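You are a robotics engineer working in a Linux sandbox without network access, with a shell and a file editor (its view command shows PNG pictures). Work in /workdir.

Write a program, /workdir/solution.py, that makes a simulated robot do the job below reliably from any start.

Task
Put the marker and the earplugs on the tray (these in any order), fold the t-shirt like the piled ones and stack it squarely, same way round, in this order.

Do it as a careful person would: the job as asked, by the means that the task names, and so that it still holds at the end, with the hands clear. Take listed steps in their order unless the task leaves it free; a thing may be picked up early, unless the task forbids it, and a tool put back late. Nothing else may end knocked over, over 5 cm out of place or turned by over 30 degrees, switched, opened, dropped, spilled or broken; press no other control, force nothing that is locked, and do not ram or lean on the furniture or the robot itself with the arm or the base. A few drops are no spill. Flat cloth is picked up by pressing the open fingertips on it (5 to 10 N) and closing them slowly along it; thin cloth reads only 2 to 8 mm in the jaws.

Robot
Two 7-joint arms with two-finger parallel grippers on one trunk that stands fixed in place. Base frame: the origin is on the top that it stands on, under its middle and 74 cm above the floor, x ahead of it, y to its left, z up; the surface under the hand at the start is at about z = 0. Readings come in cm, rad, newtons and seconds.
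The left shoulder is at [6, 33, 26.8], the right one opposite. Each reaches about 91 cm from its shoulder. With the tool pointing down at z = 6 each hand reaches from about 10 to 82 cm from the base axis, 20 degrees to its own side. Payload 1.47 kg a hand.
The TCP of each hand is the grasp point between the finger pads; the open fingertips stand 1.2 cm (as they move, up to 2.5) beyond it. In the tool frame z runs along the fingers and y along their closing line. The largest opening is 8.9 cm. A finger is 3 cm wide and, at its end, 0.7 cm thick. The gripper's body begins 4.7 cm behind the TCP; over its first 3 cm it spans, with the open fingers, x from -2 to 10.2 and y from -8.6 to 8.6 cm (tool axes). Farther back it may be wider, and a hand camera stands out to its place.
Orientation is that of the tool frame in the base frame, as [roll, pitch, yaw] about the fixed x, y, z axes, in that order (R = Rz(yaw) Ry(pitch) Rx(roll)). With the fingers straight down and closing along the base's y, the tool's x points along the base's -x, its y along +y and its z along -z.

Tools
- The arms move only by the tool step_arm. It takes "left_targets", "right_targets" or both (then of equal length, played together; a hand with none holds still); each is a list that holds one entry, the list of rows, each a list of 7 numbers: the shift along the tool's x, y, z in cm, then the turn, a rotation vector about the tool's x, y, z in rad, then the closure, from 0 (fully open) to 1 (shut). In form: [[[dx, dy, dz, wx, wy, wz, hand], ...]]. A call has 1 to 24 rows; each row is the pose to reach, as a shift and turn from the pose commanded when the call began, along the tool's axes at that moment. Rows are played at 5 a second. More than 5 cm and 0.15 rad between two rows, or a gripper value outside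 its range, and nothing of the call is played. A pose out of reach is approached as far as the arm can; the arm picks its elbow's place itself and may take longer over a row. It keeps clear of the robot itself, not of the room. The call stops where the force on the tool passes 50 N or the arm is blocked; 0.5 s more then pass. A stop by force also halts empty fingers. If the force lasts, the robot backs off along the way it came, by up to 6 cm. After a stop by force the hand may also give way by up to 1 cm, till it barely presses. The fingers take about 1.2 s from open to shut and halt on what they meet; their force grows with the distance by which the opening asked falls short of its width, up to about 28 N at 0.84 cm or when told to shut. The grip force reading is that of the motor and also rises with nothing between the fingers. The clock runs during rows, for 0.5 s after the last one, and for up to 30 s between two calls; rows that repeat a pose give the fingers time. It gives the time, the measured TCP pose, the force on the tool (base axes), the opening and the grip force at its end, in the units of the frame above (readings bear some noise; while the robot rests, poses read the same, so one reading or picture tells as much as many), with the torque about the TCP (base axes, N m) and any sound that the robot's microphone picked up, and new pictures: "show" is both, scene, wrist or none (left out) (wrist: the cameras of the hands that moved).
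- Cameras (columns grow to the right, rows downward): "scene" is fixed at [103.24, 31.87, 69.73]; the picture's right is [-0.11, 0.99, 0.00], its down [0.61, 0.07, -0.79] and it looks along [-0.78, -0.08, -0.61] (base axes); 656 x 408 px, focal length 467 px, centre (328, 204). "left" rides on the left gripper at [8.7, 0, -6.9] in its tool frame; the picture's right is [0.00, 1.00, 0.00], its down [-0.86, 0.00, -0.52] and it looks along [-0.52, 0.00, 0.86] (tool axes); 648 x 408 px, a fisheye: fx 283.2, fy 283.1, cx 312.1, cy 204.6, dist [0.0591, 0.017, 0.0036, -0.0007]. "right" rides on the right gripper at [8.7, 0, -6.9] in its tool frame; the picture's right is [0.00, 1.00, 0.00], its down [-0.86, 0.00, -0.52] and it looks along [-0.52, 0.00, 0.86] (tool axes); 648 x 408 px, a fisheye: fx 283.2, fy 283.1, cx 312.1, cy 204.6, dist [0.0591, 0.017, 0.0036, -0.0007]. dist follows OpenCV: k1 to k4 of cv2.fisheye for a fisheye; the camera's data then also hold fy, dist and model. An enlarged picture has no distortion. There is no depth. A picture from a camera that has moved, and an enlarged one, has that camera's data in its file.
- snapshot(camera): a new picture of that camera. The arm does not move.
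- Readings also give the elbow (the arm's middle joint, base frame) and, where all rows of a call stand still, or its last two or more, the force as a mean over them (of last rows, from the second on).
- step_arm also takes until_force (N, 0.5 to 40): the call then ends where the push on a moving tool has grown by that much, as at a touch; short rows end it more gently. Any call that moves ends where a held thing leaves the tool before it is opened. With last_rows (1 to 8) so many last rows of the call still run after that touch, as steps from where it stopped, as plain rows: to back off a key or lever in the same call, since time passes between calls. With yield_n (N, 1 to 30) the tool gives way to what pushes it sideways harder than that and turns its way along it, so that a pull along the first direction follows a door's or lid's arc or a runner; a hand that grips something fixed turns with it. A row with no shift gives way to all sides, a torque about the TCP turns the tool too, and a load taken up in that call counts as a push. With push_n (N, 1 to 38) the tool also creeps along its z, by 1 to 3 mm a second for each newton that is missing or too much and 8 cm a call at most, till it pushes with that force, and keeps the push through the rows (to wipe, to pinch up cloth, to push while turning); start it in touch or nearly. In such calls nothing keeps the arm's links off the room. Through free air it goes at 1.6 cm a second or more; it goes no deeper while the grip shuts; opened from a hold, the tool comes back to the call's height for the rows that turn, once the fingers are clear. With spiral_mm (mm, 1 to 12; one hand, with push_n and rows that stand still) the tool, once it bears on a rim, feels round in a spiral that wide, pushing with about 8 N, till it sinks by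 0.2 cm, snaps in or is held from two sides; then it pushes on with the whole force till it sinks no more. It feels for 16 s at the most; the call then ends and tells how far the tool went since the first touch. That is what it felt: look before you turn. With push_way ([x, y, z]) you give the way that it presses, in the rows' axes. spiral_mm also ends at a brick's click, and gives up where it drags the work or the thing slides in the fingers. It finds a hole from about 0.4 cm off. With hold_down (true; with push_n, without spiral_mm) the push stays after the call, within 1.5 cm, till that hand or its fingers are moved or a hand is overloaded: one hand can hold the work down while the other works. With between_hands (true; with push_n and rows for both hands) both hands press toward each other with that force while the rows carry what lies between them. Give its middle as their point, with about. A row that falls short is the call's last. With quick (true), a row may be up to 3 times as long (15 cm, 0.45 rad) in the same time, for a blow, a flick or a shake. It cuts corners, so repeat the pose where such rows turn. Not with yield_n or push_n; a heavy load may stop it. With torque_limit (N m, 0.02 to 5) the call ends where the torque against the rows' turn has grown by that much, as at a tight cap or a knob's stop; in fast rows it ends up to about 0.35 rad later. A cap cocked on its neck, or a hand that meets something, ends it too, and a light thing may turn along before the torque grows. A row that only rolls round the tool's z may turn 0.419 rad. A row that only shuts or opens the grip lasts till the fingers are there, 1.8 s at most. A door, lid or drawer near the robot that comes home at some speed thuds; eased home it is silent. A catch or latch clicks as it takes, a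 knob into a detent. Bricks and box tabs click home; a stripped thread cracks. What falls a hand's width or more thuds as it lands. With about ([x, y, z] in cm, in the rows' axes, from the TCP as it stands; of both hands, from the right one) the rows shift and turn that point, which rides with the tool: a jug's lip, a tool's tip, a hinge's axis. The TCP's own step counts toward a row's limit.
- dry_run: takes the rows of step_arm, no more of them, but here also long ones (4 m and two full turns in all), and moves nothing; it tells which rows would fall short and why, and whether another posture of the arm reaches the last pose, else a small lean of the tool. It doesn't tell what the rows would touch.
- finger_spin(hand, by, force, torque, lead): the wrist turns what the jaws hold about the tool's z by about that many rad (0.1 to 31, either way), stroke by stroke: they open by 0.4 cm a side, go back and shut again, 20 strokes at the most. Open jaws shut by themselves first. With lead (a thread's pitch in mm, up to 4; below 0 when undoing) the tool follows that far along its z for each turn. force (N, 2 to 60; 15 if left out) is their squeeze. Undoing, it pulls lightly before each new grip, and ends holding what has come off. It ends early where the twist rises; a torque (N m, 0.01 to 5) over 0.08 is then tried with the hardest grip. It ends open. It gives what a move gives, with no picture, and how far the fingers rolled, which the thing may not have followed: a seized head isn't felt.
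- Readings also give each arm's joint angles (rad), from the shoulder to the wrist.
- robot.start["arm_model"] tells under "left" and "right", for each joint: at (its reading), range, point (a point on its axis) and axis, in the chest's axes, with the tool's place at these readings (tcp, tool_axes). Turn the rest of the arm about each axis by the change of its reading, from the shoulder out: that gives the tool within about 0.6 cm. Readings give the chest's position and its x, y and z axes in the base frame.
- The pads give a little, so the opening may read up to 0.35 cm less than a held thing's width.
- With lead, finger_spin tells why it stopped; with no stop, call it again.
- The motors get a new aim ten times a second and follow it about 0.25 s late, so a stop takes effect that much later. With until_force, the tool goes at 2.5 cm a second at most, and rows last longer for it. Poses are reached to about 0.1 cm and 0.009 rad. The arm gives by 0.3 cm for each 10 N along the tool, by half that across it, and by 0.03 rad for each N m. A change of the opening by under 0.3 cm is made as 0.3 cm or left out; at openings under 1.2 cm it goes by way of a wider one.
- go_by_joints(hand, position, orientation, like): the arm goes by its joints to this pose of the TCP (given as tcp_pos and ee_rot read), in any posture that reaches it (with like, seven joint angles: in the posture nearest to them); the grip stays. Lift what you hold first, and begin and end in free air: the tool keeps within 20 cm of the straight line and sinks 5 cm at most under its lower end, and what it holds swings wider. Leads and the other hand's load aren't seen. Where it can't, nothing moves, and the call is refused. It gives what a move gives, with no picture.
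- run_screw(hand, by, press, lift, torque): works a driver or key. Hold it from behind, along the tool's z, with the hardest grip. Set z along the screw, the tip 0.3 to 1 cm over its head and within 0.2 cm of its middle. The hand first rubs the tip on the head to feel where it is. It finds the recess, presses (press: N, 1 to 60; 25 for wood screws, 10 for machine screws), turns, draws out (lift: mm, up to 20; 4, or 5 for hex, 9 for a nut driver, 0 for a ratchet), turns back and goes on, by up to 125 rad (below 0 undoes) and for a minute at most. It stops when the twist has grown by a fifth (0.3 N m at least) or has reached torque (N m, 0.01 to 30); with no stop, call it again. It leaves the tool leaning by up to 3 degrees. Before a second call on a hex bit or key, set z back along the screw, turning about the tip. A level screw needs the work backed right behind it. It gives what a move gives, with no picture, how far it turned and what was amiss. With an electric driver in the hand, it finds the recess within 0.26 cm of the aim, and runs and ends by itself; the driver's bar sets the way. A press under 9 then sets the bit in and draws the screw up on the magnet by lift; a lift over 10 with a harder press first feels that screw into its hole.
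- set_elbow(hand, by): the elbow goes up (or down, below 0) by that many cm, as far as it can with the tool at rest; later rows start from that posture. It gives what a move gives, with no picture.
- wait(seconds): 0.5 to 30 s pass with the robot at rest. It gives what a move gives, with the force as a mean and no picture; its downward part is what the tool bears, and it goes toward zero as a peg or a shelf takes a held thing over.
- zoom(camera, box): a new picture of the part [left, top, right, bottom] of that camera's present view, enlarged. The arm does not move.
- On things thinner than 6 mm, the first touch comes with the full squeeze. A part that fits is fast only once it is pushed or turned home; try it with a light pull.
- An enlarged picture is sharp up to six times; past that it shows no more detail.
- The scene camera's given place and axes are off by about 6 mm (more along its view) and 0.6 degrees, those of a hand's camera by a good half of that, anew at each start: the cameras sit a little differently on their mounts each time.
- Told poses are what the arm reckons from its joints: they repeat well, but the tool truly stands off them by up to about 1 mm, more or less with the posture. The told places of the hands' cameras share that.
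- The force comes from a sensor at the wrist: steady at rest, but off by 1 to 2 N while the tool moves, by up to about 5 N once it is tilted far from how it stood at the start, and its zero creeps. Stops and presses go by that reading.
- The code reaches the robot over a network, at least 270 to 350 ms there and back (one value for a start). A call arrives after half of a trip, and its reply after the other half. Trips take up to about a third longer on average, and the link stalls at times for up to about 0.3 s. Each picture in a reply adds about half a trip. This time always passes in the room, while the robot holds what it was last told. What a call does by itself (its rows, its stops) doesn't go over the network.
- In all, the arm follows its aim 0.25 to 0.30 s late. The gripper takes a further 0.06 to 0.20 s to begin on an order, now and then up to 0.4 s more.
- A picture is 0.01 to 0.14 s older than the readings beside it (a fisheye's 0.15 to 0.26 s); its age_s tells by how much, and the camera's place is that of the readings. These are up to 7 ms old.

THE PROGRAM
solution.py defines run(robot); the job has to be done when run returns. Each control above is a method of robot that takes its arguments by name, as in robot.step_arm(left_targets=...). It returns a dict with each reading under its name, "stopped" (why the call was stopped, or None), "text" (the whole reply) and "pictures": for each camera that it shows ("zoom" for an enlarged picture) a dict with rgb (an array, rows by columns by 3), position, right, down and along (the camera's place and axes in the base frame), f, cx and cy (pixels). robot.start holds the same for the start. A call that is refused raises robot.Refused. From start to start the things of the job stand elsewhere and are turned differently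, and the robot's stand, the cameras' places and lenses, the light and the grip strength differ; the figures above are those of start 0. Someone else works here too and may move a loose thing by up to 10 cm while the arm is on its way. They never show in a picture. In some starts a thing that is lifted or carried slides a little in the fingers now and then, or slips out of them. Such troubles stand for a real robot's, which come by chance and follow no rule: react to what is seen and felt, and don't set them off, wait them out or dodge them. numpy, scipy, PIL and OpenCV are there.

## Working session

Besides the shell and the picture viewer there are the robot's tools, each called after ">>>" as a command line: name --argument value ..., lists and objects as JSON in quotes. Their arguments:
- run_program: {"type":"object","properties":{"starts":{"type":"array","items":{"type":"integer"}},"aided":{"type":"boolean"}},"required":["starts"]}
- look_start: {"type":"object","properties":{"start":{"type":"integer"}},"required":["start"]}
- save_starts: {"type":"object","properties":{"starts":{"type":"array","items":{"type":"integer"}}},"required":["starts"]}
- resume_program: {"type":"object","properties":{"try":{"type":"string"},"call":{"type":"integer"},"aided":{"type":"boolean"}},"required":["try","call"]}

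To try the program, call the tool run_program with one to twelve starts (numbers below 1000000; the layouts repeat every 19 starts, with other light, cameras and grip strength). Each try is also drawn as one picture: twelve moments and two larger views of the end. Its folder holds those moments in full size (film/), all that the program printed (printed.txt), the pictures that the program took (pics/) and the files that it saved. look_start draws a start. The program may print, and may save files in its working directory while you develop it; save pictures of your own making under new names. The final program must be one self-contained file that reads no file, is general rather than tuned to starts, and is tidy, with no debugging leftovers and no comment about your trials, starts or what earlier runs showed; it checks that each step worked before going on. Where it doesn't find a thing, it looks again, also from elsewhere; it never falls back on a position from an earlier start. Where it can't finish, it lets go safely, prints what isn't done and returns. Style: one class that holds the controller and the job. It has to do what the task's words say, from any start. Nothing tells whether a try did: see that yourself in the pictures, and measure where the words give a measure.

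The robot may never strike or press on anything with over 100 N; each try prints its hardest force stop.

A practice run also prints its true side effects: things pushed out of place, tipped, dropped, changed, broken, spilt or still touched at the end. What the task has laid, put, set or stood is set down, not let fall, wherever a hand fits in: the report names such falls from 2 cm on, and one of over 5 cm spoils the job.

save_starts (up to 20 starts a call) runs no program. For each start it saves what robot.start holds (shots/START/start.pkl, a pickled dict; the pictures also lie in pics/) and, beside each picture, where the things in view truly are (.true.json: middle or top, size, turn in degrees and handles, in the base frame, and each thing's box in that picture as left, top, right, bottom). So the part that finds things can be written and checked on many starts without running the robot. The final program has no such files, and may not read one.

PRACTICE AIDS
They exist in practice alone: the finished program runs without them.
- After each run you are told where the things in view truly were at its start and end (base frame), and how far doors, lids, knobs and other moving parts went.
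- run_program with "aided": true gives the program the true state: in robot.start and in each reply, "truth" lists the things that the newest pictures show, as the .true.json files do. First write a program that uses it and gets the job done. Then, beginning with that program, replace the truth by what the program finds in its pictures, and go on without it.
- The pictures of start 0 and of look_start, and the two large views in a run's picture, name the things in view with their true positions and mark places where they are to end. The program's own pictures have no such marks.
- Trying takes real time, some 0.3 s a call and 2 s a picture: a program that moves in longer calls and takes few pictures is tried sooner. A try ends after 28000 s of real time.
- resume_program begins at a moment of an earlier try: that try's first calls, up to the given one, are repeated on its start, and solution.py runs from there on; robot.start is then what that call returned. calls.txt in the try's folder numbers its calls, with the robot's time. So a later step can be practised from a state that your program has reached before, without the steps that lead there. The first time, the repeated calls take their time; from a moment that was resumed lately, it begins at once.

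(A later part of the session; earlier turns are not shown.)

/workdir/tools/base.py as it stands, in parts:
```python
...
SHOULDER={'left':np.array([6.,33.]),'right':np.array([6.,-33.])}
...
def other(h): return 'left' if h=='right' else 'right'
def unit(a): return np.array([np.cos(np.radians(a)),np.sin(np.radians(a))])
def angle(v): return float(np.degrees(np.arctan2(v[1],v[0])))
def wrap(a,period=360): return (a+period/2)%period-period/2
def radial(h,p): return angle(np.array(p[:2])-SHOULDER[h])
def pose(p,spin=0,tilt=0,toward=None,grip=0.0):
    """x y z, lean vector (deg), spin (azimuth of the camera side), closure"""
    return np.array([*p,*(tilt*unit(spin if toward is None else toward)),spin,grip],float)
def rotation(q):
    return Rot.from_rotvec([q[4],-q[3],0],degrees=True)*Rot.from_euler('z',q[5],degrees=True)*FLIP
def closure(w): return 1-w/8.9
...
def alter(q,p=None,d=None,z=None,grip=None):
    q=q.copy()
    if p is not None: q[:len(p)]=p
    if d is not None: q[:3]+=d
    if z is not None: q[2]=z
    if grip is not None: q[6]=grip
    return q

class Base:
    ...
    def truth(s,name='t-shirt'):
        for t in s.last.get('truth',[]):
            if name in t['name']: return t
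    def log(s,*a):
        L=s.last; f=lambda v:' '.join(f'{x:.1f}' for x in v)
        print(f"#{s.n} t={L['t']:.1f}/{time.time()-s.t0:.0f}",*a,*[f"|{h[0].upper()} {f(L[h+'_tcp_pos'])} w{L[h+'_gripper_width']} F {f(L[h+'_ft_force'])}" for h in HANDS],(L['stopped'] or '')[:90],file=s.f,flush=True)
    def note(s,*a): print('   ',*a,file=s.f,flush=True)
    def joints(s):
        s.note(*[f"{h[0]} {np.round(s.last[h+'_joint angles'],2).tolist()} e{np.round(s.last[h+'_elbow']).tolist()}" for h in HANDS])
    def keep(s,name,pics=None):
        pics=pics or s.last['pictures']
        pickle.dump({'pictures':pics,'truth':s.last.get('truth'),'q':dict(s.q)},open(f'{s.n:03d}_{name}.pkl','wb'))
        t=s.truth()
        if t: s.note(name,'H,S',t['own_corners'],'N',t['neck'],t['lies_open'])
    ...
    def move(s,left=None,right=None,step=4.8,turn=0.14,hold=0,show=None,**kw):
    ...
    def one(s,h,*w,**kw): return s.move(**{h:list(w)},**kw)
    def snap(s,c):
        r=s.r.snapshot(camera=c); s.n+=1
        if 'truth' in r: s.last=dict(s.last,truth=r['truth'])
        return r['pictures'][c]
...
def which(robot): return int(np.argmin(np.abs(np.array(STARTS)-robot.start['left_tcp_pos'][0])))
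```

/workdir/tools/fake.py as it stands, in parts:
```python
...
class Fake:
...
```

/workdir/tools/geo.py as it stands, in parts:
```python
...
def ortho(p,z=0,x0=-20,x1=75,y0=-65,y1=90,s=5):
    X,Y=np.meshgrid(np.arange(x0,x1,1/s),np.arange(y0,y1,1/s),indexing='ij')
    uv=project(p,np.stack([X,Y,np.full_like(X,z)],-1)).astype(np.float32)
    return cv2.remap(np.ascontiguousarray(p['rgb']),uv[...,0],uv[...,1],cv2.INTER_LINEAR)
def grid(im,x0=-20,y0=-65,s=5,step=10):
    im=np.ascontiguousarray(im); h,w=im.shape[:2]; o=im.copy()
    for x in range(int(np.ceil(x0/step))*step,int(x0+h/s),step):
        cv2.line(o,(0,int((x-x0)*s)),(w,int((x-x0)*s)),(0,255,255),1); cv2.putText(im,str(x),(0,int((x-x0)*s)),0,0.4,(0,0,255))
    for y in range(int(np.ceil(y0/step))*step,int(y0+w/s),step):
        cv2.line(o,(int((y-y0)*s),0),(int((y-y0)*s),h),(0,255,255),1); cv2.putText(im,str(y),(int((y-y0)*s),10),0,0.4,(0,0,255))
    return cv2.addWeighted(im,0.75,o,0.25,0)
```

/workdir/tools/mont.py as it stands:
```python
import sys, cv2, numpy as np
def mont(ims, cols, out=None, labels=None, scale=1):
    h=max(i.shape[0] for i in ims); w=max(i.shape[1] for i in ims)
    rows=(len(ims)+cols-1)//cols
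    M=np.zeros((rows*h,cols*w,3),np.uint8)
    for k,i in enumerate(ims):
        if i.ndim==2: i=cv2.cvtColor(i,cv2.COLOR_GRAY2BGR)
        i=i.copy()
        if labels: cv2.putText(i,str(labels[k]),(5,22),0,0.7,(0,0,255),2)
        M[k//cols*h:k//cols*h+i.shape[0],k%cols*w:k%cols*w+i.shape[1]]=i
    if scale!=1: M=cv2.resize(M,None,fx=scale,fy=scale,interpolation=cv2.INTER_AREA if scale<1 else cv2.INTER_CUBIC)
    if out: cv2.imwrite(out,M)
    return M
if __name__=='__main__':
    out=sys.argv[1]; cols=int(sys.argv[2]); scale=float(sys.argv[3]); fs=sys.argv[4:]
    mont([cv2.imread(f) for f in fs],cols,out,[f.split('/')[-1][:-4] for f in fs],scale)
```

View /workdir/view/c.png

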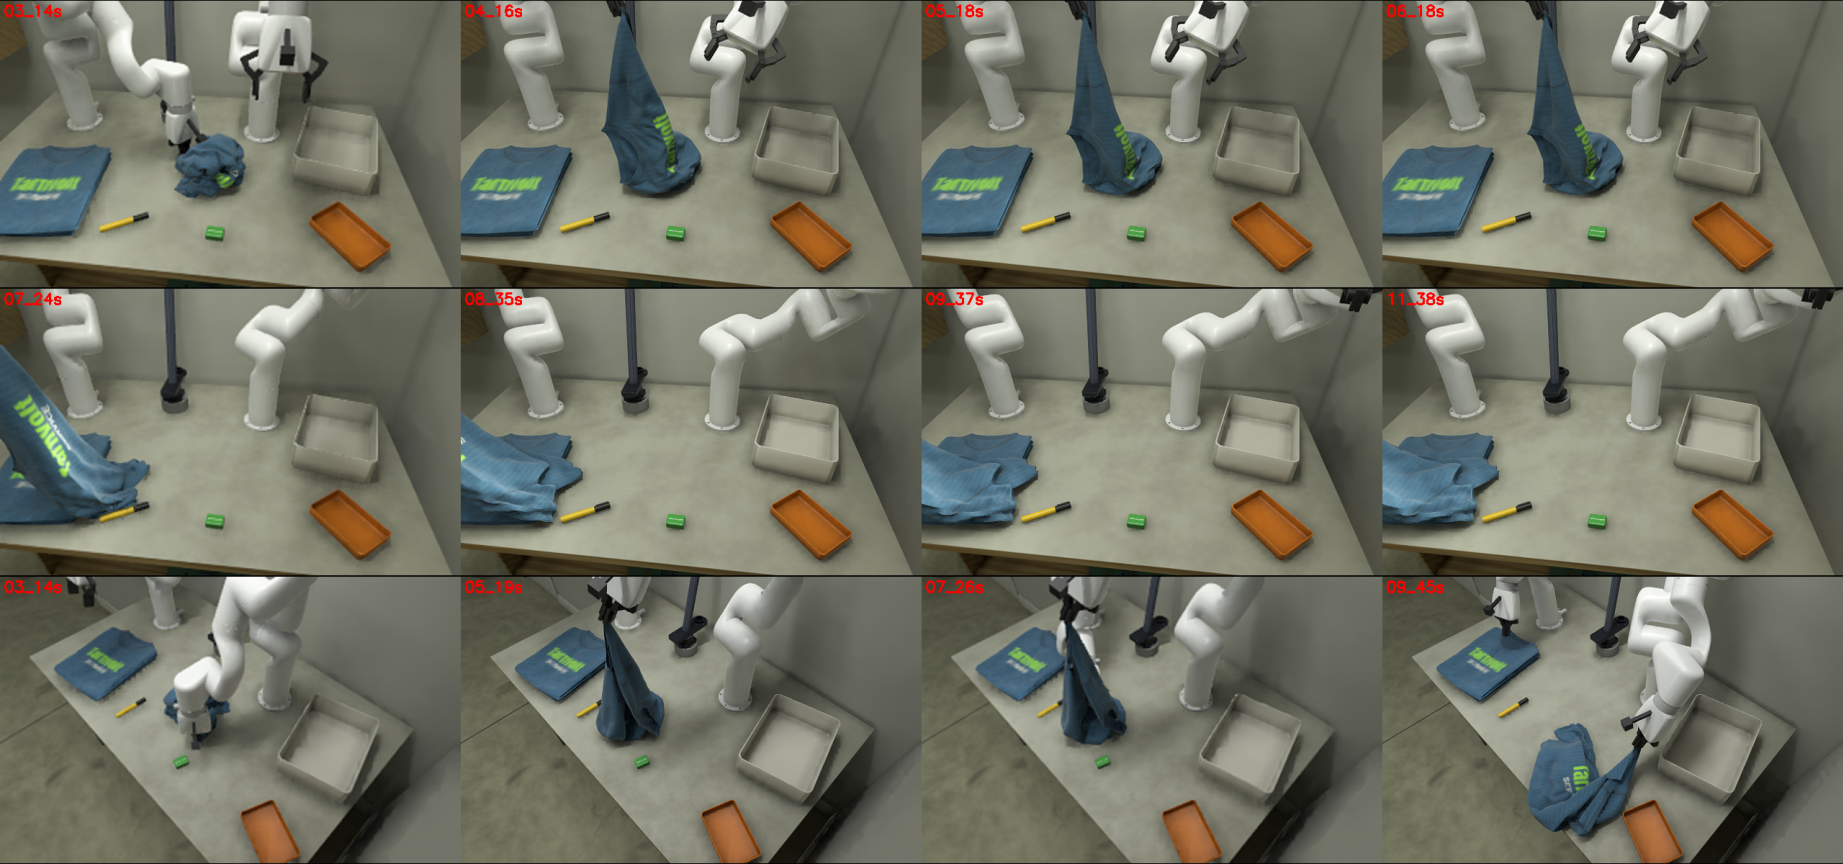

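```bash
cd /workdir; cat > tools/check.py <<'E'
import sys,os,json; sys.path.insert(0,'/workdir/tools')
from fake import *
os.makedirs('/tmp/w',exist_ok=True)
src=open('/workdir/solution.py').read()
for k in map(int,sys.argv[1:]):
    r=Fake(k); r.start['truth']=json.load(open(f'/workdir/shots/{k}/pics/000_scene.true.json'))['things']
    r.truth=[{'name':'blue t-shirt','own_corners':[[45,8,5],[45,12,35],[45,8,90],[48,8,22]],'neck':[45,8,50],'lies_open':0,'centre':[40,10,3]}]
    os.chdir('/tmp/w'); g={}; exec(src,g); print('start',k); g['run'](r); print('  time',round(r.t,1),'calls',r.n)
    os.system(f'cp log.txt log{k}.txt')
E
cat > exp.py <<'E'
FAST=dict(step=9,turn=0.3)
SG={'left':1,'right':-1}
def hangpose(h,p,grip=1.0,tilt=95):
    a=radial(h,p); return pose(p,a,tilt,grip=grip)
def watch(h):
    return pose([62,SG[h]*36+4,46],0,85,-SG[h]*85)
def shut(b,h,mode):
    q=b.q[h]
    if mode==0: b.one(h,alter(q,grip=1.0)); b.note(b.last['text'][:300].replace('\n',';'), '...',b.last['text'][-400:].replace('\n',';'))
    elif mode==1: b.one(h,*[alter(q,grip=g,d=[0,0,0.02*i]) for i,g in enumerate(np.linspace(q[6],1,6)[1:])],hold=2)
    else: b.one(h,alter(q,grip=1.0,d=[0,0,0.1]),hold=4)
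    b.log('closed',mode)
def pinch(b,h,P,axis,w=4.0,z=None,mode=0):
    r=radial(h,P); spin=r+wrap(axis+90-r,180)
    q=pose([P[0],P[1],18],spin,grip=closure(w))
    b.one(h,q,alter(q,z=4 if z is None else z),**FAST)
    if z is None: b.one(h,alter(q,z=2),until_force=5)
    b.log('down')
    shut(b,h,mode)
def air(b,h,P):
    a=radial(h,P); tilt=70 if P[2]>20 else 55
    q=pose(P,a,tilt); f=rotation(q).apply([0,0,1])
    pre=alter(q,d=-11*np.array([*unit(a),0]))
    via=pose([*(SHOULDER[h]+42*unit(a+SG[h]*25)),30],a+SG[h]*25,10)
    low=pose([*(SHOULDER[h]+44*unit(a+SG[h]*18)),max(P[2],12)],a+SG[h]*18,tilt)
    b.one(h,via,low,pre,show='both',**FAST); b.keep('pre'); b.log('pre'); b.joints()
    b.one(h,alter(q,d=f*0.5)); b.one(h,alter(q,d=f*0.6,grip=1.0),hold=7,show='wrist'); b.keep('got'); b.log('got')
def run(robot):
    b=Base(robot); k=which(robot)
    T=b.truth(); c=np.array(T['centre'])
    A='left' if k in (1,3,5,7) else 'right'; B=other(A)
    b.move(left=pose([48,36,36],0,10),right=pose([48,-20,36],0,10),**FAST); b.one(B,watch(B),**FAST); b.log('ready'); b.joints()
    if k in (0,1,4,5):
        P=np.array(T['own_corners'][2]); d=c-P
        pinch(b,A,P+d/np.linalg.norm(d)*0.5,angle(d)+90,mode=k%3)
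    else:
        pinch(b,A,c,90 if k<7 else 0,w=4,z=10,mode=k%3)
    def hang(h,z=93):
        o=other(h); p=[47,9 if h=='left' else 4,z]; a=radial(h,p)
        b.move(**{h:[alter(b.q[h],p=[*(b.q[h][:2]*0.3+np.array([50,8])*0.7)],z=max(32,b.q[h][2]+10)),hangpose(h,p)],o:[b.q[o],watch(o)]},hold=5,show='both',step=7,turn=0.25); b.keep('hang'); b.log('hang'); b.joints()
        b.keep('hang2',{o:b.snap(o)})
    def swap(h):
        o=other(h); p=np.array([*(SHOULDER[o]+50*unit(-SG[o]*5)),65])
        b.one(o,alter(b.q[o],grip=0),hold=2); b.one(o,pose(p,-SG[o]*5,50),watch(o),**FAST)
        hang(h)
    def spread(z=62):
        b.move(left=pose([62,36,z],-10,75,grip=1),right=pose([62,-20,z],10,75,grip=1),step=6,turn=0.2); b.log('spread')
        b.move(left=alter(b.q['left'],d=[0,7,0]),right=alter(b.q['right'],d=[0,-7,0]))
        b.move(left=alter(b.q['left'],d=[0,14,0]),right=alter(b.q['right'],d=[0,-14,0]),step=2,until_force=3,show='both'); b.log('taut'); b.keep('taut'); b.joints()
    hang(A)
    C=np.array(b.truth()['own_corners'])
    if k in (0,1):
        air(b,B,C[3]+[0,0,2]); spread()
    elif k in (4,5):
        i=C[:,2].argmin(); air(b,B,C[i]+[0,0,2]); spread()
    else:
        i=C[:,2].argmin(); air(b,B,C[i]+[0,0,2]); swap(B)
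        C=np.array(b.truth()['own_corners']); i=C[:,2].argmin(); air(b,A,C[i]+[0,0,2]); spread()
    L,R=b.q['left'],b.q['right']
    b.move(left=[alter(L,p=[72],z=55),pose([70,L[1],20],-10,35,grip=1),pose([34,L[1],16],-10,0,grip=1)],right=[alter(R,p=[72],z=55),pose([70,R[1],20],10,35,grip=1),pose([34,R[1],16],10,0,grip=1)],step=7,turn=0.2,show='both'); b.log('laid'); b.keep('laid')
E
cat tools/base.py exp.py > solution.py; python3 tools/check.py 0 1 3 4 5 8; cut -c1-170 /tmp/w/log8.txt | grep -v H,S
```

```text
start 0
  !! call 7 {'left lim4': (0.0, 11)}
  !! call 8 {'left lim4': (0.11, 1)}
  time 31.4 calls 13
start 1
  time 32.1 calls 13
start 3
  !! call 12 {'left lim4': (0.09, 10), 'left own': (-0.12, 10)}
  !! call 18 {'shelf': (-54.56, 13)}
  time 45.7 calls 18
start 4
  !! call 7 {'left lim4': (0.09, 10), 'left own': (0.14, 10)}
  time 32.8 calls 13
start 5
  !! call 10 {'right lim5': (0.0, 11)}
  !! call 11 {'right short': (-2.76, 2), 'right lim5': (0.0, 1)}
  !! call 12 {'right short': (-8.53, 7), 'right lim5': (0.0, 1)}
  !! call 13 {'right lim7': (0.0, 4), 'right short': (-3.47, 8), 'right lim6': (0.01, 14)}
  time 32.0 calls 13
start 8
  !! call 6 {'left lim4': (0.09, 10), 'left own': (-0.15, 10)}
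  !! call 15 {'right lim5': (0.02, 11)}
  !! call 16 {'right short': (-2.75, 2), 'right lim5': (0.02, 1)}
  !! call 17 {'right short': (-8.5, 7), 'right lim5': (0.02, 1)}
  !! call 18 {'right lim7': (0.0, 5), 'right short': (-3.45, 8), 'right lim6': (0.02, 14)}
  time 47.1 calls 18
#2 t=4.9/0 ready |L 62.0 40.0 46.0 w8.9 F 0.0 0.0 0.0 |R 48.0 -20.0 36.0 w8.9 F 0.0 0.0 0.0 
    l [-0.48, 0.59, -0.17, 1.15, 1.47, 2.1, -0.34] e[24.0, 43.0, 48.0] r [0.32, -0.27, 0.01, 1.98, -0.06, 1.26, 0.34] e[4.0, -34.0, 56.0]
#3 t=7.2/0 down |L 62.0 40.0 46.0 w8.9 F 0.0 0.0 0.0 |R 28.9 18.5 10.0 w4.0 F 0.0 0.0 0.0 
#4 t=9.0/0 closed 2 |L 62.0 40.0 46.0 w8.9 F 0.0 0.0 0.0 |R 28.9 18.5 10.1 w0.4 F 0.0 0.0 0.0 
#5 t=13.4/0 hang |L 62.0 40.0 46.0 w8.9 F 0.0 0.0 0.0 |R 47.0 4.0 93.0 w0.4 F 0.0 0.0 0.0 
    l [-0.48, 0.59, -0.17, 1.15, 1.47, 2.1, -0.34] e[24.0, 43.0, 48.0] r [0.55, 0.23, 0.3, 0.59, -0.17, 0.67, 0.05] e[15.0, -26.0, 54.0]
#7 t=16.8/0 pre |L 35.7 13.9 7.0 w8.9 F 0.0 0.0 0.0 |R 47.0 4.0 93.0 w0.4 F 0.0 0.0 0.0 
    l [0.85, 0.58, -0.27, 3.07, -0.04, -1.46, 0.15] e[21.0, 19.0, 48.0] r [0.55, 0.23, 0.3, 0.59, -0.17, 0.67, 0.05] e[15.0, -26.0, 54.0]
#9 t=20.7/0 got |L 45.4 7.7 6.6 w0.4 F 0.0 0.0 0.0 |R 47.0 4.0 93.0 w0.4 F 0.0 0.0 0.0 
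#12 t=29.6/0 hang |L 47.0 9.0 93.0 w0.4 F 0.0 0.0 0.0 |R 62.0 -32.0 46.0 w8.9 F 0.0 0.0 0.0 
    l [0.36, -0.15, 0.14, 1.08, 0.07, 0.55, -0.03] e[6.0, 32.0, 57.0] r [-0.16, 0.45, -0.41, 1.4, 1.53, 2.02, -0.4] e[22.0, -38.0, 51.0]
#14 t=33.0/1 pre |L 47.0 9.0 93.0 w0.4 F 0.0 0.0 0.0 |R 37.4 -0.0 7.0 w8.9 F 0.0 0.0 0.0 
    l [0.36, -0.15, 0.14, 1.08, 0.07, 0.55, -0.03] e[6.0, 32.0, 57.0] r [1.04, 0.51, -0.24, 2.8, -0.06, -1.12, 0.13] e[17.0, -17.0, 50.0]
#16 t=36.9/1 got |L 47.0 9.0 93.0 w0.4 F 0.0 0.0 0.0 |R 45.4 8.3 6.7 w0.4 F 0.0 0.0 0.0 
#17 t=40.0/1 spread |L 62.0 36.0 62.0 w0.4 F 0.0 0.0 0.0 |R 62.0 -20.0 62.0 w0.4 F 0.0 0.0 0.0 
    SHORT right 3.5 0.26 []
    l [0.83, -0.27, -1.2, 1.61, 0.77, 0.62, -1.08] e[6.0, 41.0, 56.0] r [1.21, -0.12, -1.18, 1.27, 3.03, -0.58, -3.01] e[10.0, -36.0, 56.0]
#19 t=43.5/1 taut |L 62.0 57.0 62.0 w0.4 F 0.0 0.0 0.0 |R 61.8 -37.5 61.7 w0.4 F 0.0 0.0 0.0 
    l [0.83, -0.27, -1.2, 1.61, 0.77, 0.62, -1.08] e[6.0, 41.0, 56.0] r [1.21, -0.12, -1.18, 1.27, 3.03, -0.58, -3.01] e[10.0, -36.0, 56.0]
    SHORT right 15.8 0.26 []
    l [1.86, 0.29, -2.58, 2.5, 0.2, 0.9, -1.04] e[8.0, 28.0, 56.0] r [1.51, -1.21, -1.3, 2.23, 1.91, -1.64, -2.9] e[9.0, -60.0, 38.0]
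#20 t=47.1/1 laid |L 34.0 57.0 16.0 w0.4 F 0.0 0.0 0.0 |R 35.0 -53.2 17.4 w0.4 F 0.0 0.0 0.0 
```

```bash
cd /workdir; cat >> tools/base.py <<'E'
SG={'left':1,'right':-1}
def easy(h,p,spin=None,grip=1.0,want=0.0):
    """pose at p with the least radial lean that leaves the arm comfortable"""
    a=radial(h,p); R=np.linalg.norm(np.array(p[:2])-SHOULDER[h])
    t=np.arange(-50,116.0); s,c=np.sin(np.radians(t)),np.cos(np.radians(t))
    r=R-24.7*s-7.6*c; z=p[2]-26.8+24.7*c-7.6*s; d=np.hypot(r,z)
    back=np.degrees(np.arctan2(z,r)+np.arccos(np.clip((29.8**2+d*d-35.1**2)/(2*29.8*d),-1,1)))-90
    cost=0.5*((t-want)/30)**2+np.maximum(d-56,0)**2/3+np.maximum(back-18,0)**2/15+np.maximum(20-d,0)**2/3
    return pose(p,a if spin is None else spin,t[cost.argmin()],a,grip)
def glide(b,h,pts,spin=None,grip=None,parts=3):
    q=b.q[h]; out=[]; p0=q[:3]; n=len(pts)*parts; k=0
    s1=q[5] if spin is None else spin
    for p in pts:
        p=np.array(p,float)
        for i in range(1,parts+1):
            k+=1; out.append(easy(h,p0+(p-p0)*i/parts,q[5]+(s1-q[5])*k/n,q[6] if grip is None else grip))
        p0=p
    return out
E
cat > exp.py <<'E'
FAST=dict(step=9,turn=0.3)
MID=dict(step=7,turn=0.3)
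def go(b,left=None,right=None,spin={},grip={},parts=2,**kw):
    return b.move(**{h:glide(b,h,p,spin.get(h),grip.get(h),parts) for h,p in (('left',left),('right',right)) if p is not None},**kw)
def shut(b,h,mode):
    q=b.q[h]
    if mode==0: b.one(h,alter(q,grip=1.0)); b.note(b.last['text'][:100].replace('\n',';'), '...',b.last['text'][-300:].replace('\n',';'))
    elif mode==1: b.one(h,*[alter(q,grip=g,d=[0,0,0.02*i]) for i,g in enumerate(np.linspace(q[6],1,6)[1:])],hold=2)
    else: b.one(h,alter(q,grip=1.0,d=[0,0,0.1]),hold=4)
    b.log('closed',mode)
def pinch(b,h,P,axis,w=4.0,z=None,mode=0):
    r=radial(h,P); spin=r+wrap(axis+90-r,180)
    q=pose([P[0],P[1],16],spin,grip=closure(w))
    b.one(h,q,alter(q,z=3.6 if z is None else z),**FAST)
    if z is None: b.one(h,alter(q,z=2),until_force=5)
    b.log('down')
    shut(b,h,mode)
def top(h,p):
    return pose(p,0,31)
def run(robot):
    b=Base(robot); k=which(robot); mode=k%3
    T=b.truth(); c=np.array(T['centre'])
    A='left' if k in (0,1,3,5,7) else 'right'; B=other(A)
    b.move(left=pose([48,40,36],0,10),right=pose([48,-24,36],0,10),**FAST); b.log('ready')
    if k in (0,1,4,5,6,9):
        P=np.array(T['own_corners'][2]); d=c-P
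        pinch(b,A,P+d/np.linalg.norm(d)*0.5,angle(d)+90,mode=mode)
    else:
        pinch(b,A,c,90 if k<7 else 0,w=4,z=10,mode=mode)
    def lowest(h,L=30):
        o=other(h)
        tipp,back=([40,0,92],[45,L,88-L]) if h=='left' else ([36,16,90],[45,16-L,88-L])
        park=[46,44,30] if o=='left' else [46,-30,30]
        first=[*(b.q[h][:2]*0.4+np.array(tipp[:2])*0.6),max(35,b.q[h][2]+10)]
        go(b,**{h:[first,tipp],o:[park,park]},spin={h:radial(h,tipp),o:-SG[o]*30},hold=4,show='both',**MID); b.keep('hang'); b.log('hang')
        C=np.array(b.truth()['own_corners']); i=C[:,2].argmin(); drop=tipp[2]-C[i,2]
        back[2]=drop-L
        go(b,**{h:[[*tipp[:2],drop-2],back]},**MID); 
        b.one(o,pose([44,tipp[1]+SG[o]*14,28],0,25),show='both',**FAST); b.keep('laid'); b.log('laid',i,drop)
        return i
    def take(h,i):
        T=b.truth(); P=np.array(T['own_corners'][i]); d=np.array(T['centre'])-P; d[2]=0
        pinch(b,h,P+d/np.linalg.norm(d)*1.5,angle(d)+90,mode=mode)
    def spread(z,half,c=8):
        go(b,left=[[*b.q['left'][:2],max(25,b.q['left'][2])],[52,c+half,z]],right=[[*b.q['right'][:2],max(25,b.q['right'][2])],[52,c-half,z]],spin={'left':0,'right':0},**MID); b.log('spread')
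        b.move(left=alter(b.q['left'],d=[0,9,0]),right=alter(b.q['right'],d=[0,-9,0]),step=1,until_force=2.5,show='both'); b.log('taut'); b.keep('taut')
    if k in (0,9):
        lowest(A,35); take(B,3)
    else:
        i=lowest(A); take(B,i)
        if k not in (1,4,5,6):
            go(b,**{A:[[45,22 if A=='left' else -2,35]]},**MID); b.one(A,alter(b.q[A],grip=0.4),hold=3); A,B=B,A
            i=lowest(A); take(B,i)
        spread(62,35)
        C=np.array(b.truth()['own_corners']); j=C[:,2].argmin()
        yl,yr=b.q['left'][1]-2,b.q['right'][1]+2
        go(b,left=[[54,yl,52],[34,yl,28]],right=[[54,yr,52],[34,yr,28]],show='both',**MID); b.keep('diag'); b.log('diag',j)
        y=b.truth()['own_corners'][j][1]; h='left' if yl-y<y-yr else 'right'
        go(b,**{h:[[30,12+SG[h]*20,18]]},**MID); b.one(h,alter(b.q[h],grip=0.4),hold=3)
        b.one(h,pose([50,y+SG[h]*8,30],0,25,grip=0.4),show='both',**FAST); b.keep('free')
        take(h,j)
    spread(70,31)
    yl,yr=b.q['left'][1]-1,b.q['right'][1]+1
    pts=[[72,58],[68,25],[30,16]] if k%2 else [[40,66],[30,56],[56,26],[30,12]]
    go(b,left=[[x,yl,z] for x,z in pts],right=[[x,yr,z] for x,z in pts],show='both',**MID); b.log('T'); b.keep('T')
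    b.move(left=[alter(b.q['left'],d=[0,-5,-4]),alter(b.q['left'],d=[0,-5,-4],grip=0.4)],right=[alter(b.q['right'],d=[0,3,-4]),alter(b.q['right'],d=[0,3,-4],grip=0.4)],hold=3)
    b.move(left=pose([50,26,45],0,31),right=pose([50,-10,45],0,31),show='both',**FAST); b.keep('end'); b.log('end')
E
cat tools/base.py exp.py > solution.py; python3 - <<'E'
import re
s=open('/workdir/tools/check.py').read()
s=s.replace("[[45,8,5],[45,12,35],[45,8,90],[48,8,22]]","[[40,8,5],[45,12,35],[45,8,90],[48,8,22]]")
open('/workdir/tools/check.py','w').write(s)
E
python3 tools/check.py 0 1 3 4 8 9
```

```text
start 0
  !! call 2 {'left wall': (-9.3, 5)}
  time 35.5 calls 15
start 1
  time 56.4 calls 24
start 3
  time 67.9 calls 31
start 4
  time 57.4 calls 24
start 8
  time 71.9 calls 31
start 9
  time 34.2 calls 15
```

>>> run_program --starts '[0,1,3,4,5,7,8,9]' --aided true

```text
start 0: the program ran to its end; ended at 45 s after 15 calls; force stops 0; side effects: none; picture: runs/005_start0/film.png
truly, at the start (base frame, cm): marker middle [50.3, -1.1, 0.8], turned 120.0 degrees; tray middle [48.5, 55.9, 1.4], turned -141.0 degrees; earplugs middle [51.5, 22.8, 1.0], turned -93.0 degrees; blue t-shirt middle [28.9, 18.5, 4.1], its own corners (two of the hem, then the upper outer ends) [[19.4, 17.2, 0.9], [29.7, 20.7, 0.1], [20.3, 7.8, 0.8], [21.3, 24.9, 0.1]], the middle of its top edge [39.5, 15.0, 0.4], 12% lying open; washing basket middle [16.8, 56.8, 4.5], turned 167.0 degrees
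truly, at the end (base frame, cm): marker middle [51.3, -0.6, 0.8], turned 128.0 degrees; tray middle [48.5, 55.9, 1.4], turned -141.0 degrees; earplugs middle [51.6, 22.8, 1.0], turned -93.0 degrees; blue t-shirt middle [35.2, 4.7, 2.3], its own corners (two of the hem, then the upper outer ends) [[30.5, -17.5, 4.2], [25.5, 24.2, 0.2], [27.3, 38.7, 3.2], [34.8, -16.6, 8.2]], the middle of its top edge [32.8, 5.1, 0.6], 36% lying open

start 1: the program ran to its end; ended at 78 s after 24 calls; force stops 0; side effects: none; picture: runs/005_start1/film.png
truly, at the start (base frame, cm): marker middle [49.2, 2.7, 0.8], turned 92.0 degrees; tray middle [43.0, 60.0, 1.4], turned -160.0 degrees; earplugs middle [48.4, 28.4, 1.0], turned 168.0 degrees; blue t-shirt middle [30.1, 15.5, 4.1], its own corners (two of the hem, then the upper outer ends) [[39.6, 16.8, 0.9], [29.3, 13.3, 0.1], [38.7, 26.2, 0.8], [37.7, 9.0, 0.1]], the middle of its top edge [19.5, 19.0, 0.4], 12% lying open; washing basket middle [11.5, 59.3, 4.5], turned 178.0 degrees; folded work shirt middle [35.9, -28.2, 2.9], turned 85.0 degrees
truly, at the end (base frame, cm): tray middle [43.0, 60.0, 1.4], turned -160.0 degrees; earplugs middle [48.5, 28.4, 1.0], turned 169.0 degrees; blue t-shirt middle [38.1, 5.1, 1.0], its own corners (two of the hem, then the upper outer ends) [[65.2, -19.4, -6.0], [65.5, 25.6, -7.0], [28.9, 38.8, 2.2], [29.3, -26.5, 6.0]], the middle of its top edge [35.7, 6.1, 0.6], 60% lying open

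start 3: the program ran to its end; ended at 95 s after 31 calls; force stops 0; side effects: work tee on the floor; picture: runs/005_start3/film.png
truly, at the start (base frame, cm): marker middle [48.2, -4.8, 0.8], turned -2.0 degrees; tray middle [51.0, 50.3, 1.4], turned -126.0 degrees; earplugs middle [48.7, 25.5, 1.0], turned -4.0 degrees; blue t-shirt middle [30.1, 10.5, 4.1], its own corners (two of the hem, then the upper outer ends) [[39.6, 11.8, 0.9], [29.3, 8.3, 0.1], [38.7, 21.2, 0.8], [37.7, 4.0, 0.1]], the middle of its top edge [19.5, 14.0, 0.4], 12% lying open; washing basket middle [20.1, 57.1, 4.5], turned -174.0 degrees
truly, at the end (base frame, cm): marker middle [45.2, -15.4, 0.8], turned -53.0 degrees; tray middle [51.0, 50.3, 1.4], turned -126.0 degrees; earplugs middle [48.7, 25.5, 1.0], turned -4.0 degrees; blue t-shirt middle [70.1, -29.3, -71.8], its own corners (two of the hem, then the upper outer ends) [[79.1, -21.8, -73.5], [98.7, -21.8, -73.5], [61.6, -23.1, -73.9], [45.0, -31.2, -72.2]], the middle of its top edge [53.3, -30.4, -73.8], 29% lying open

start 4: the program ran to its end; ended at 84 s after 24 calls; force stops 0; side effects: none; picture: runs/005_start4/film.png
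truly, at the start (base frame, cm): marker middle [52.1, -8.9, 0.8], turned 145.0 degrees; tray middle [49.1, 47.2, 1.4], turned -38.0 degrees; earplugs middle [52.3, 28.1, 1.0], turned 173.0 degrees; blue t-shirt middle [28.9, 18.5, 4.1], its own corners (two of the hem, then the upper outer ends) [[19.4, 17.2, 0.9], [29.7, 20.7, 0.1], [20.3, 7.8, 0.8], [21.3, 24.9, 0.1]], the middle of its top edge [39.5, 15.0, 0.4], 12% lying open; washing basket middle [16.3, 56.8, 4.5], turned -179.0 degrees
truly, at the end (base frame, cm): marker middle [54.4, -5.7, 0.8], turned 145.0 degrees; tray middle [49.1, 47.2, 1.4], turned -38.0 degrees; earplugs middle [51.9, 29.7, 1.0], turned -174.0 degrees; blue t-shirt middle [32.4, 9.9, 1.4], its own corners (two of the hem, then the upper outer ends) [[25.3, 29.2, 0.7], [25.8, -9.1, 0.2], [31.2, -23.7, 4.6], [29.7, 38.0, 2.7]], the middle of its top edge [36.9, 9.8, 1.0], 36% lying open

start 5: the program ran to its end; ended at 67 s after 24 calls; force stops 0; side effects: none; picture: runs/005_start5/film.png
truly, at the start (base frame, cm): marker middle [47.2, -1.8, 0.8], turned 177.0 degrees; tray middle [45.5, 64.7, 1.4], turned 68.0 degrees; earplugs middle [48.5, 29.2, 1.0], turned -18.0 degrees; blue t-shirt middle [30.1, 15.5, 4.1], its own corners (two of the hem, then the upper outer ends) [[39.6, 16.8, 0.9], [29.3, 13.3, 0.1], [38.7, 26.2, 0.8], [37.7, 9.0, 0.1]], the middle of its top edge [19.5, 19.0, 0.4], 12% lying open; washing basket middle [11.7, 59.9, 4.5], turned -167.0 degrees; folded work shirt middle [39.6, -28.2, 2.9], turned 99.0 degrees; folded work shirt middle [38.2, -29.7, 0.9], turned 96.0 degrees
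truly, at the end (base frame, cm): tray middle [45.5, 64.7, 1.4], turned 68.0 degrees; earplugs middle [51.6, 28.9, 1.0], turned 12.0 degrees; blue t-shirt middle [38.6, 5.9, 0.7], its own corners (two of the hem, then the upper outer ends) [[64.9, -16.5, -7.9], [65.0, 26.4, -6.4], [25.6, 39.6, 4.4], [27.7, -25.7, 6.2]], the middle of its top edge [36.1, 6.4, 0.8], 61% lying open

start 7: the program ran to its end; ended at 105 s after 31 calls; force stops 0; side effects: none; picture: runs/005_start7/film.png
truly, at the start (base frame, cm): marker middle [50.3, 0.9, 0.8], turned 176.0 degrees; tray middle [51.4, 63.2, 1.4], turned 102.0 degrees; earplugs middle [57.6, 21.5, 1.0], turned 142.0 degrees; blue t-shirt middle [30.1, 15.5, 4.1], its own corners (two of the hem, then the upper outer ends) [[39.6, 16.8, 0.9], [29.3, 13.3, 0.1], [38.7, 26.2, 0.8], [37.7, 9.0, 0.1]], the middle of its top edge [19.5, 19.0, 0.4], 12% lying open; washing basket middle [21.0, 58.7, 4.5], turned 163.0 degrees; folded work shirt middle [42.1, -27.8, 2.9], turned 92.0 degrees
truly, at the end (base frame, cm): marker middle [50.6, 4.9, 0.8], turned 179.0 degrees; tray middle [51.4, 63.2, 1.4], turned 102.0 degrees; earplugs middle [57.6, 21.5, 1.0], turned 142.0 degrees; blue t-shirt middle [43.3, 44.0, 1.8], its own corners (two of the hem, then the upper outer ends) [[66.1, 52.9, -13.0], [66.8, 48.7, -1.5], [40.0, 48.5, 5.9], [35.7, 55.7, 0.1]], the middle of its top edge [32.7, 52.7, 4.5], 19% lying open

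start 8: the program ran to its end; ended at 95 s after 31 calls; force stops 0; side effects: none; picture: runs/005_start8/film.png
truly, at the start (base frame, cm): marker middle [46.9, 2.0, 0.8], turned 143.0 degrees; tray middle [42.6, 56.2, 1.4], turned -2.0 degrees; earplugs middle [52.9, 24.1, 1.0], turned 34.0 degrees; blue t-shirt middle [28.9, 18.5, 4.1], its own corners (two of the hem, then the upper outer ends) [[19.4, 17.2, 0.9], [29.7, 20.7, 0.1], [20.3, 7.8, 0.8], [21.3, 24.9, 0.1]], the middle of its top edge [39.5, 15.0, 0.4], 12% lying open; washing basket middle [13.6, 58.7, 4.5], turned 167.0 degrees
truly, at the end (base frame, cm): marker middle [47.3, 2.1, 0.8], turned 142.0 degrees; tray middle [42.6, 56.3, 1.4], turned -1.0 degrees; earplugs middle [54.1, 25.5, 1.0], turned 10.0 degrees; blue t-shirt middle [38.2, 45.1, 3.8], its own corners (two of the hem, then the upper outer ends) [[49.0, 43.4, 0.2], [48.8, 46.8, 5.0], [35.4, 45.9, 0.1], [25.4, 41.1, 0.1]], the middle of its top edge [36.6, 50.0, 2.1], 15% lying open

start 9: the program ran to its end; ended at 56 s after 15 calls; force stops 0; side effects: none; picture: runs/005_start9/film.png
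truly, at the start (base frame, cm): marker middle [47.9, 1.6, 0.8], turned 47.0 degrees; tray middle [45.1, 62.5, 1.4], turned 179.0 degrees; earplugs middle [57.1, 29.7, 1.0], turned 163.0 degrees; blue t-shirt middle [28.9, 18.5, 4.1], its own corners (two of the hem, then the upper outer ends) [[19.4, 17.2, 0.9], [29.7, 20.7, 0.1], [20.3, 7.8, 0.8], [21.3, 24.9, 0.1]], the middle of its top edge [39.5, 15.0, 0.4], 12% lying open; washing basket middle [15.9, 57.2, 4.5], turned -176.0 degrees
truly, at the end (base frame, cm): marker middle [47.9, 1.6, 0.8], turned 47.0 degrees; tray middle [45.1, 62.5, 1.4], turned 179.0 degrees; earplugs middle [57.1, 29.7, 1.0], turned 163.0 degrees; blue t-shirt middle [48.5, 45.9, 1.3], its own corners (two of the hem, then the upper outer ends) [[57.8, 56.8, 0.5], [62.3, 44.5, -12.9], [65.4, 39.7, -9.7], [40.0, 44.8, 0.1]], the middle of its top edge [55.0, 48.8, 3.0], 19% lying open
```

```bash
cd /workdir; cat > tools/show.py <<'E'
"""show.py out cols scale spec... ; spec = run/startdir:name:cam (o prefix: ortho)"""
import sys,glob,pickle; sys.path.insert(0,'/workdir/tools')
from mont import *; from geo import *
out,cols,scale=sys.argv[1],int(sys.argv[2]),float(sys.argv[3]); ims=[];L=[]
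for sp in sys.argv[4:]:
    run,ks,names,cams=sp.split(':')
    for k in ks.split(','):
        for name in names.split(','):
            for f in sorted(glob.glob(f'/workdir/runs/{run}_start{k}/*{name}.pkl')):
                d=pickle.load(open(f,'rb'))
                for c in cams.split(','):
                    p=d['pictures'].get(c.lstrip('o'))
                    if p is None: continue
                    ims.append(grid(ortho(p,0.5,5,73,-50,58,6)[:,:,::-1],5,-50,6) if c[0]=='o' else p['rgb'][:,:,::-1]); L.append(f'{k} {f.split("/")[-1][:-4]}')
mont(ims,cols,'/workdir/view/'+out+'.png',L,scale)
E
cut -c1-150 runs/005_start1/log.txt; grep -h closed runs/005_start[0345]/log.txt | cut -c1-110 | head -0; grep -h -B1 closed runs/005_start[05]/log.txt | cut -c1-400; python3 tools/show.py d 3 1 005:1,4:laid,diag,free,_T:scene 005:1,4,5,0:end:oleft
```

```text
#1 t=3.0/3 ready |L 48.0 40.0 36.0 w8.88 F -0.1 -0.2 0.0 |R 48.0 -24.1 35.9 w8.88 F -0.1 0.2 0.0 
#3 t=6.6/30 down |L 38.4 25.9 2.9 w4.04 F 0.2 -0.3 2.6 |R 48.0 -24.0 36.0 w8.88 F -0.4 0.3 -0.1 stopped in row 1 (left hand): the force on the tool ch
#4 t=10.1/95 closed 1 |L 38.4 25.9 2.9 w0.28 F -0.3 -0.7 3.2 |R 48.0 -24.0 36.0 w8.88 F 0.0 0.2 0.1 
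    hang H,S [[36.9, 7.9, 14.6], [46.8, 1.0, 37.6], [41.3, -1.4, 93.3], [46.5, 4.8, 23.7]] N [40.6, -9.0, 56.4] 0.07
#5 t=15.0/201 hang |L 39.6 0.3 92.0 w0.28 F 0.5 -0.5 -1.9 |R 46.0 -30.0 29.9 w8.88 F -0.1 0.2 0.2 
    laid H,S [[33.4, 1.5, 0.2], [48.7, 12.0, 0.7], [45.2, 29.6, 44.7], [43.0, 6.2, 0.1]] N [39.4, 20.0, 10.3] 0.16
#7 t=19.9/261 laid 0 77.4 |L 44.8 30.2 47.4 w0.28 F -0.1 -0.3 -1.0 |R 44.0 -14.0 27.9 w8.88 F 0.5 0.8 -0.2 
#9 t=23.7/304 down |L 44.8 30.2 47.4 w0.28 F -0.1 -0.3 -0.7 |R 34.2 3.0 3.4 w4.04 F -0.9 -0.2 3.5 stopped in row 1 (right hand): the force on the tool
#10 t=27.0/351 closed 1 |L 44.8 30.2 47.4 w0.28 F -0.3 -0.2 -0.7 |R 34.2 2.9 3.4 w0.2 F -0.2 0.8 2.3 
#11 t=30.3/408 spread |L 51.6 43.1 62.0 w0.28 F -0.2 -3.0 -0.2 |R 52.0 -27.1 61.9 w0.2 F 0.1 3.5 -0.4 
#12 t=32.5/438 taut |L 51.7 45.1 62.0 w0.28 F 0.0 -4.9 -0.4 |R 52.0 -28.9 61.8 w0.16 F -0.4 5.4 -0.8 stopped in row 4 (left hand): the force on the to
    taut H,S [[50.4, -24.4, 45.8], [57.0, -4.0, 35.3], [53.9, 45.3, 60.4], [50.0, -7.0, 16.5]] N [52.1, 27.9, 26.7] 0.16
    diag H,S [[33.0, -25.3, 13.1], [40.3, -4.2, 3.2], [34.2, 43.3, 25.3], [51.6, -7.7, 0.4]] N [43.2, 25.8, 0.2] 0.3
#13 t=35.4/473 diag 3 |L 33.8 43.4 27.9 w0.24 F -0.3 -2.5 -0.4 |R 33.9 -27.0 28.1 w0.16 F -0.5 2.1 -0.3 
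    free H,S [[23.7, -17.1, 4.4], [38.3, -0.4, 3.1], [34.3, 43.3, 25.4], [49.6, -6.8, 0.1]] N [44.4, 26.7, 0.2] 0.37
#18 t=46.6/601 down |L 33.8 43.5 28.0 w0.24 F -0.2 -0.5 -0.3 |R 48.9 -6.1 2.8 w4.0 F 0.1 0.3 2.1 stopped in row 1 (right hand): the force on the tool 
#19 t=59.3/749 closed 1 |L 33.8 43.5 28.0 w0.24 F -0.3 -0.3 -0.2 |R 48.7 -6.2 2.9 w0.64 F -0.5 0.0 3.1 
#20 t=62.8/793 spread |L 51.7 39.1 70.1 w0.24 F -0.2 -0.7 -0.4 |R 51.8 -23.1 70.0 w0.32 F -0.6 0.6 -1.2 
#21 t=65.5/822 taut |L 51.7 42.8 70.0 w0.24 F -0.1 -2.4 -0.4 |R 51.8 -26.6 70.0 w0.32 F -0.5 3.0 -0.5 stopped in row 5 (left hand): the force on the t
    taut H,S [[55.6, -17.7, 18.7], [53.8, 26.9, 17.4], [54.3, 43.0, 69.1], [54.6, -26.3, 69.8]] N [55.8, 7.2, 55.3] 0.13
#22 t=70.8/881 T |L 30.2 41.9 16.1 w0.24 F -0.1 -1.3 -0.2 |R 29.9 -25.9 16.0 w0.32 F 0.1 1.6 -0.1 
    T H,S [[65.2, -19.2, -6.0], [65.6, 25.5, -7.0], [30.5, 41.7, 13.4], [30.9, -26.1, 13.4]] N [35.2, 6.0, 2.5] 0.54
    end H,S [[65.2, -19.4, -6.0], [65.5, 25.6, -7.0], [28.9, 38.8, 2.2], [29.3, -26.5, 6.0]] N [35.7, 6.1, 0.6] 0.6
#24 t=77.5/916 end |L 50.1 26.1 45.0 w8.88 F -0.3 -0.1 0.3 |R 49.9 -10.2 44.9 w8.84 F -0.7 0.1 0.4 
    t: 10.4;left_tcp_pos: [20.69, 8.09, 2.84];left_ee_rot: [3.141, 0.003, -2.244];left_ft_force: [0.4, - ... : 8.89;right_grasp_force: 0.0;right_joint angles: [0.258, -0.302, -0.023, 2.019, -0.049, 1.257, 0.248];right_elbow: [2.5, -34.09, 56.31];left joints allow a turn about the tool's z of: [1.745, -4.712];chest position: [-0.0, -0.01, 26.8];chest axes: [[1.0, 0.0, 0.0], [0.0, 1.0, 0.0], [0.0, 0
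#4 t=10.4/84 closed 0 |L 20.7 8.1 2.8 w0.31 F 0.4 -0.2 3.3 |R 48.0 -24.0 36.0 w8.89 F 0.2 -0.4 0.3 
--
    t: 27.3;left_tcp_pos: [45.01, 34.94, 43.71];left_ee_rot: [3.14, 0.002, -0.773];left_ft_force: [-0.2, ...  0.57;right_grasp_force: 28.0;right_joint angles: [0.408, 0.459, 0.182, 2.065, -0.131, 0.63, -1.138];right_elbow: [21.81, -25.1, 50.78];right joints allow a turn about the tool's z of: [4.887, -2.443];chest position: [-0.0, -0.01, 26.8];chest axes: [[1.0, 0.0, 0.0], [0.0, 1.0, 0.0], [0.0, 0
#10 t=27.3/333 closed 0 |L 45.0 34.9 43.7 w0.31 F -0.2 -0.2 -0.6 |R 48.7 -4.5 2.9 w0.57 F 0.7 0.0 3.2 
--
#3 t=6.9/40 down |L 38.5 25.9 2.8 w4.01 F -0.2 0.2 2.7 |R 48.0 -23.9 36.0 w8.87 F -0.2 0.0 -0.2 stopped in row 1 (left hand): the force on the tool changed by as much as was asked; the c
#4 t=8.8/71 closed 2 |L 38.4 25.9 2.9 w0.4 F 0.1 0.1 0.7 |R 48.0 -23.9 36.0 w8.87 F -0.2 0.0 -0.1 
--
#9 t=23.2/284 down |L 44.9 29.9 47.5 w0.4 F 0.1 0.0 -0.7 |R 35.0 0.2 3.4 w3.95 F -0.3 0.6 3.0 stopped in row 1 (right hand): the force on the tool changed by as much as was asked; the 
#10 t=25.2/319 closed 2 |L 44.9 29.9 47.5 w0.4 F 0.1 0.1 -0.8 |R 35.1 0.2 3.5 w0.72 F 0.3 0.6 4.3 
--
#18 t=45.0/596 down |L 33.8 41.9 28.0 w0.32 F 0.4 -0.1 -0.2 |R 51.8 -5.8 2.8 w3.95 F 0.6 0.6 2.3 stopped in row 1 (right hand): the force on the tool changed by as much as was asked; the 
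#19 t=46.9/617 closed 2 |L 33.8 41.9 28.0 w0.32 F 0.4 0.0 -0.2 |R 51.7 -5.8 2.9 w0.44 F -0.2 0.4 2.7 
```

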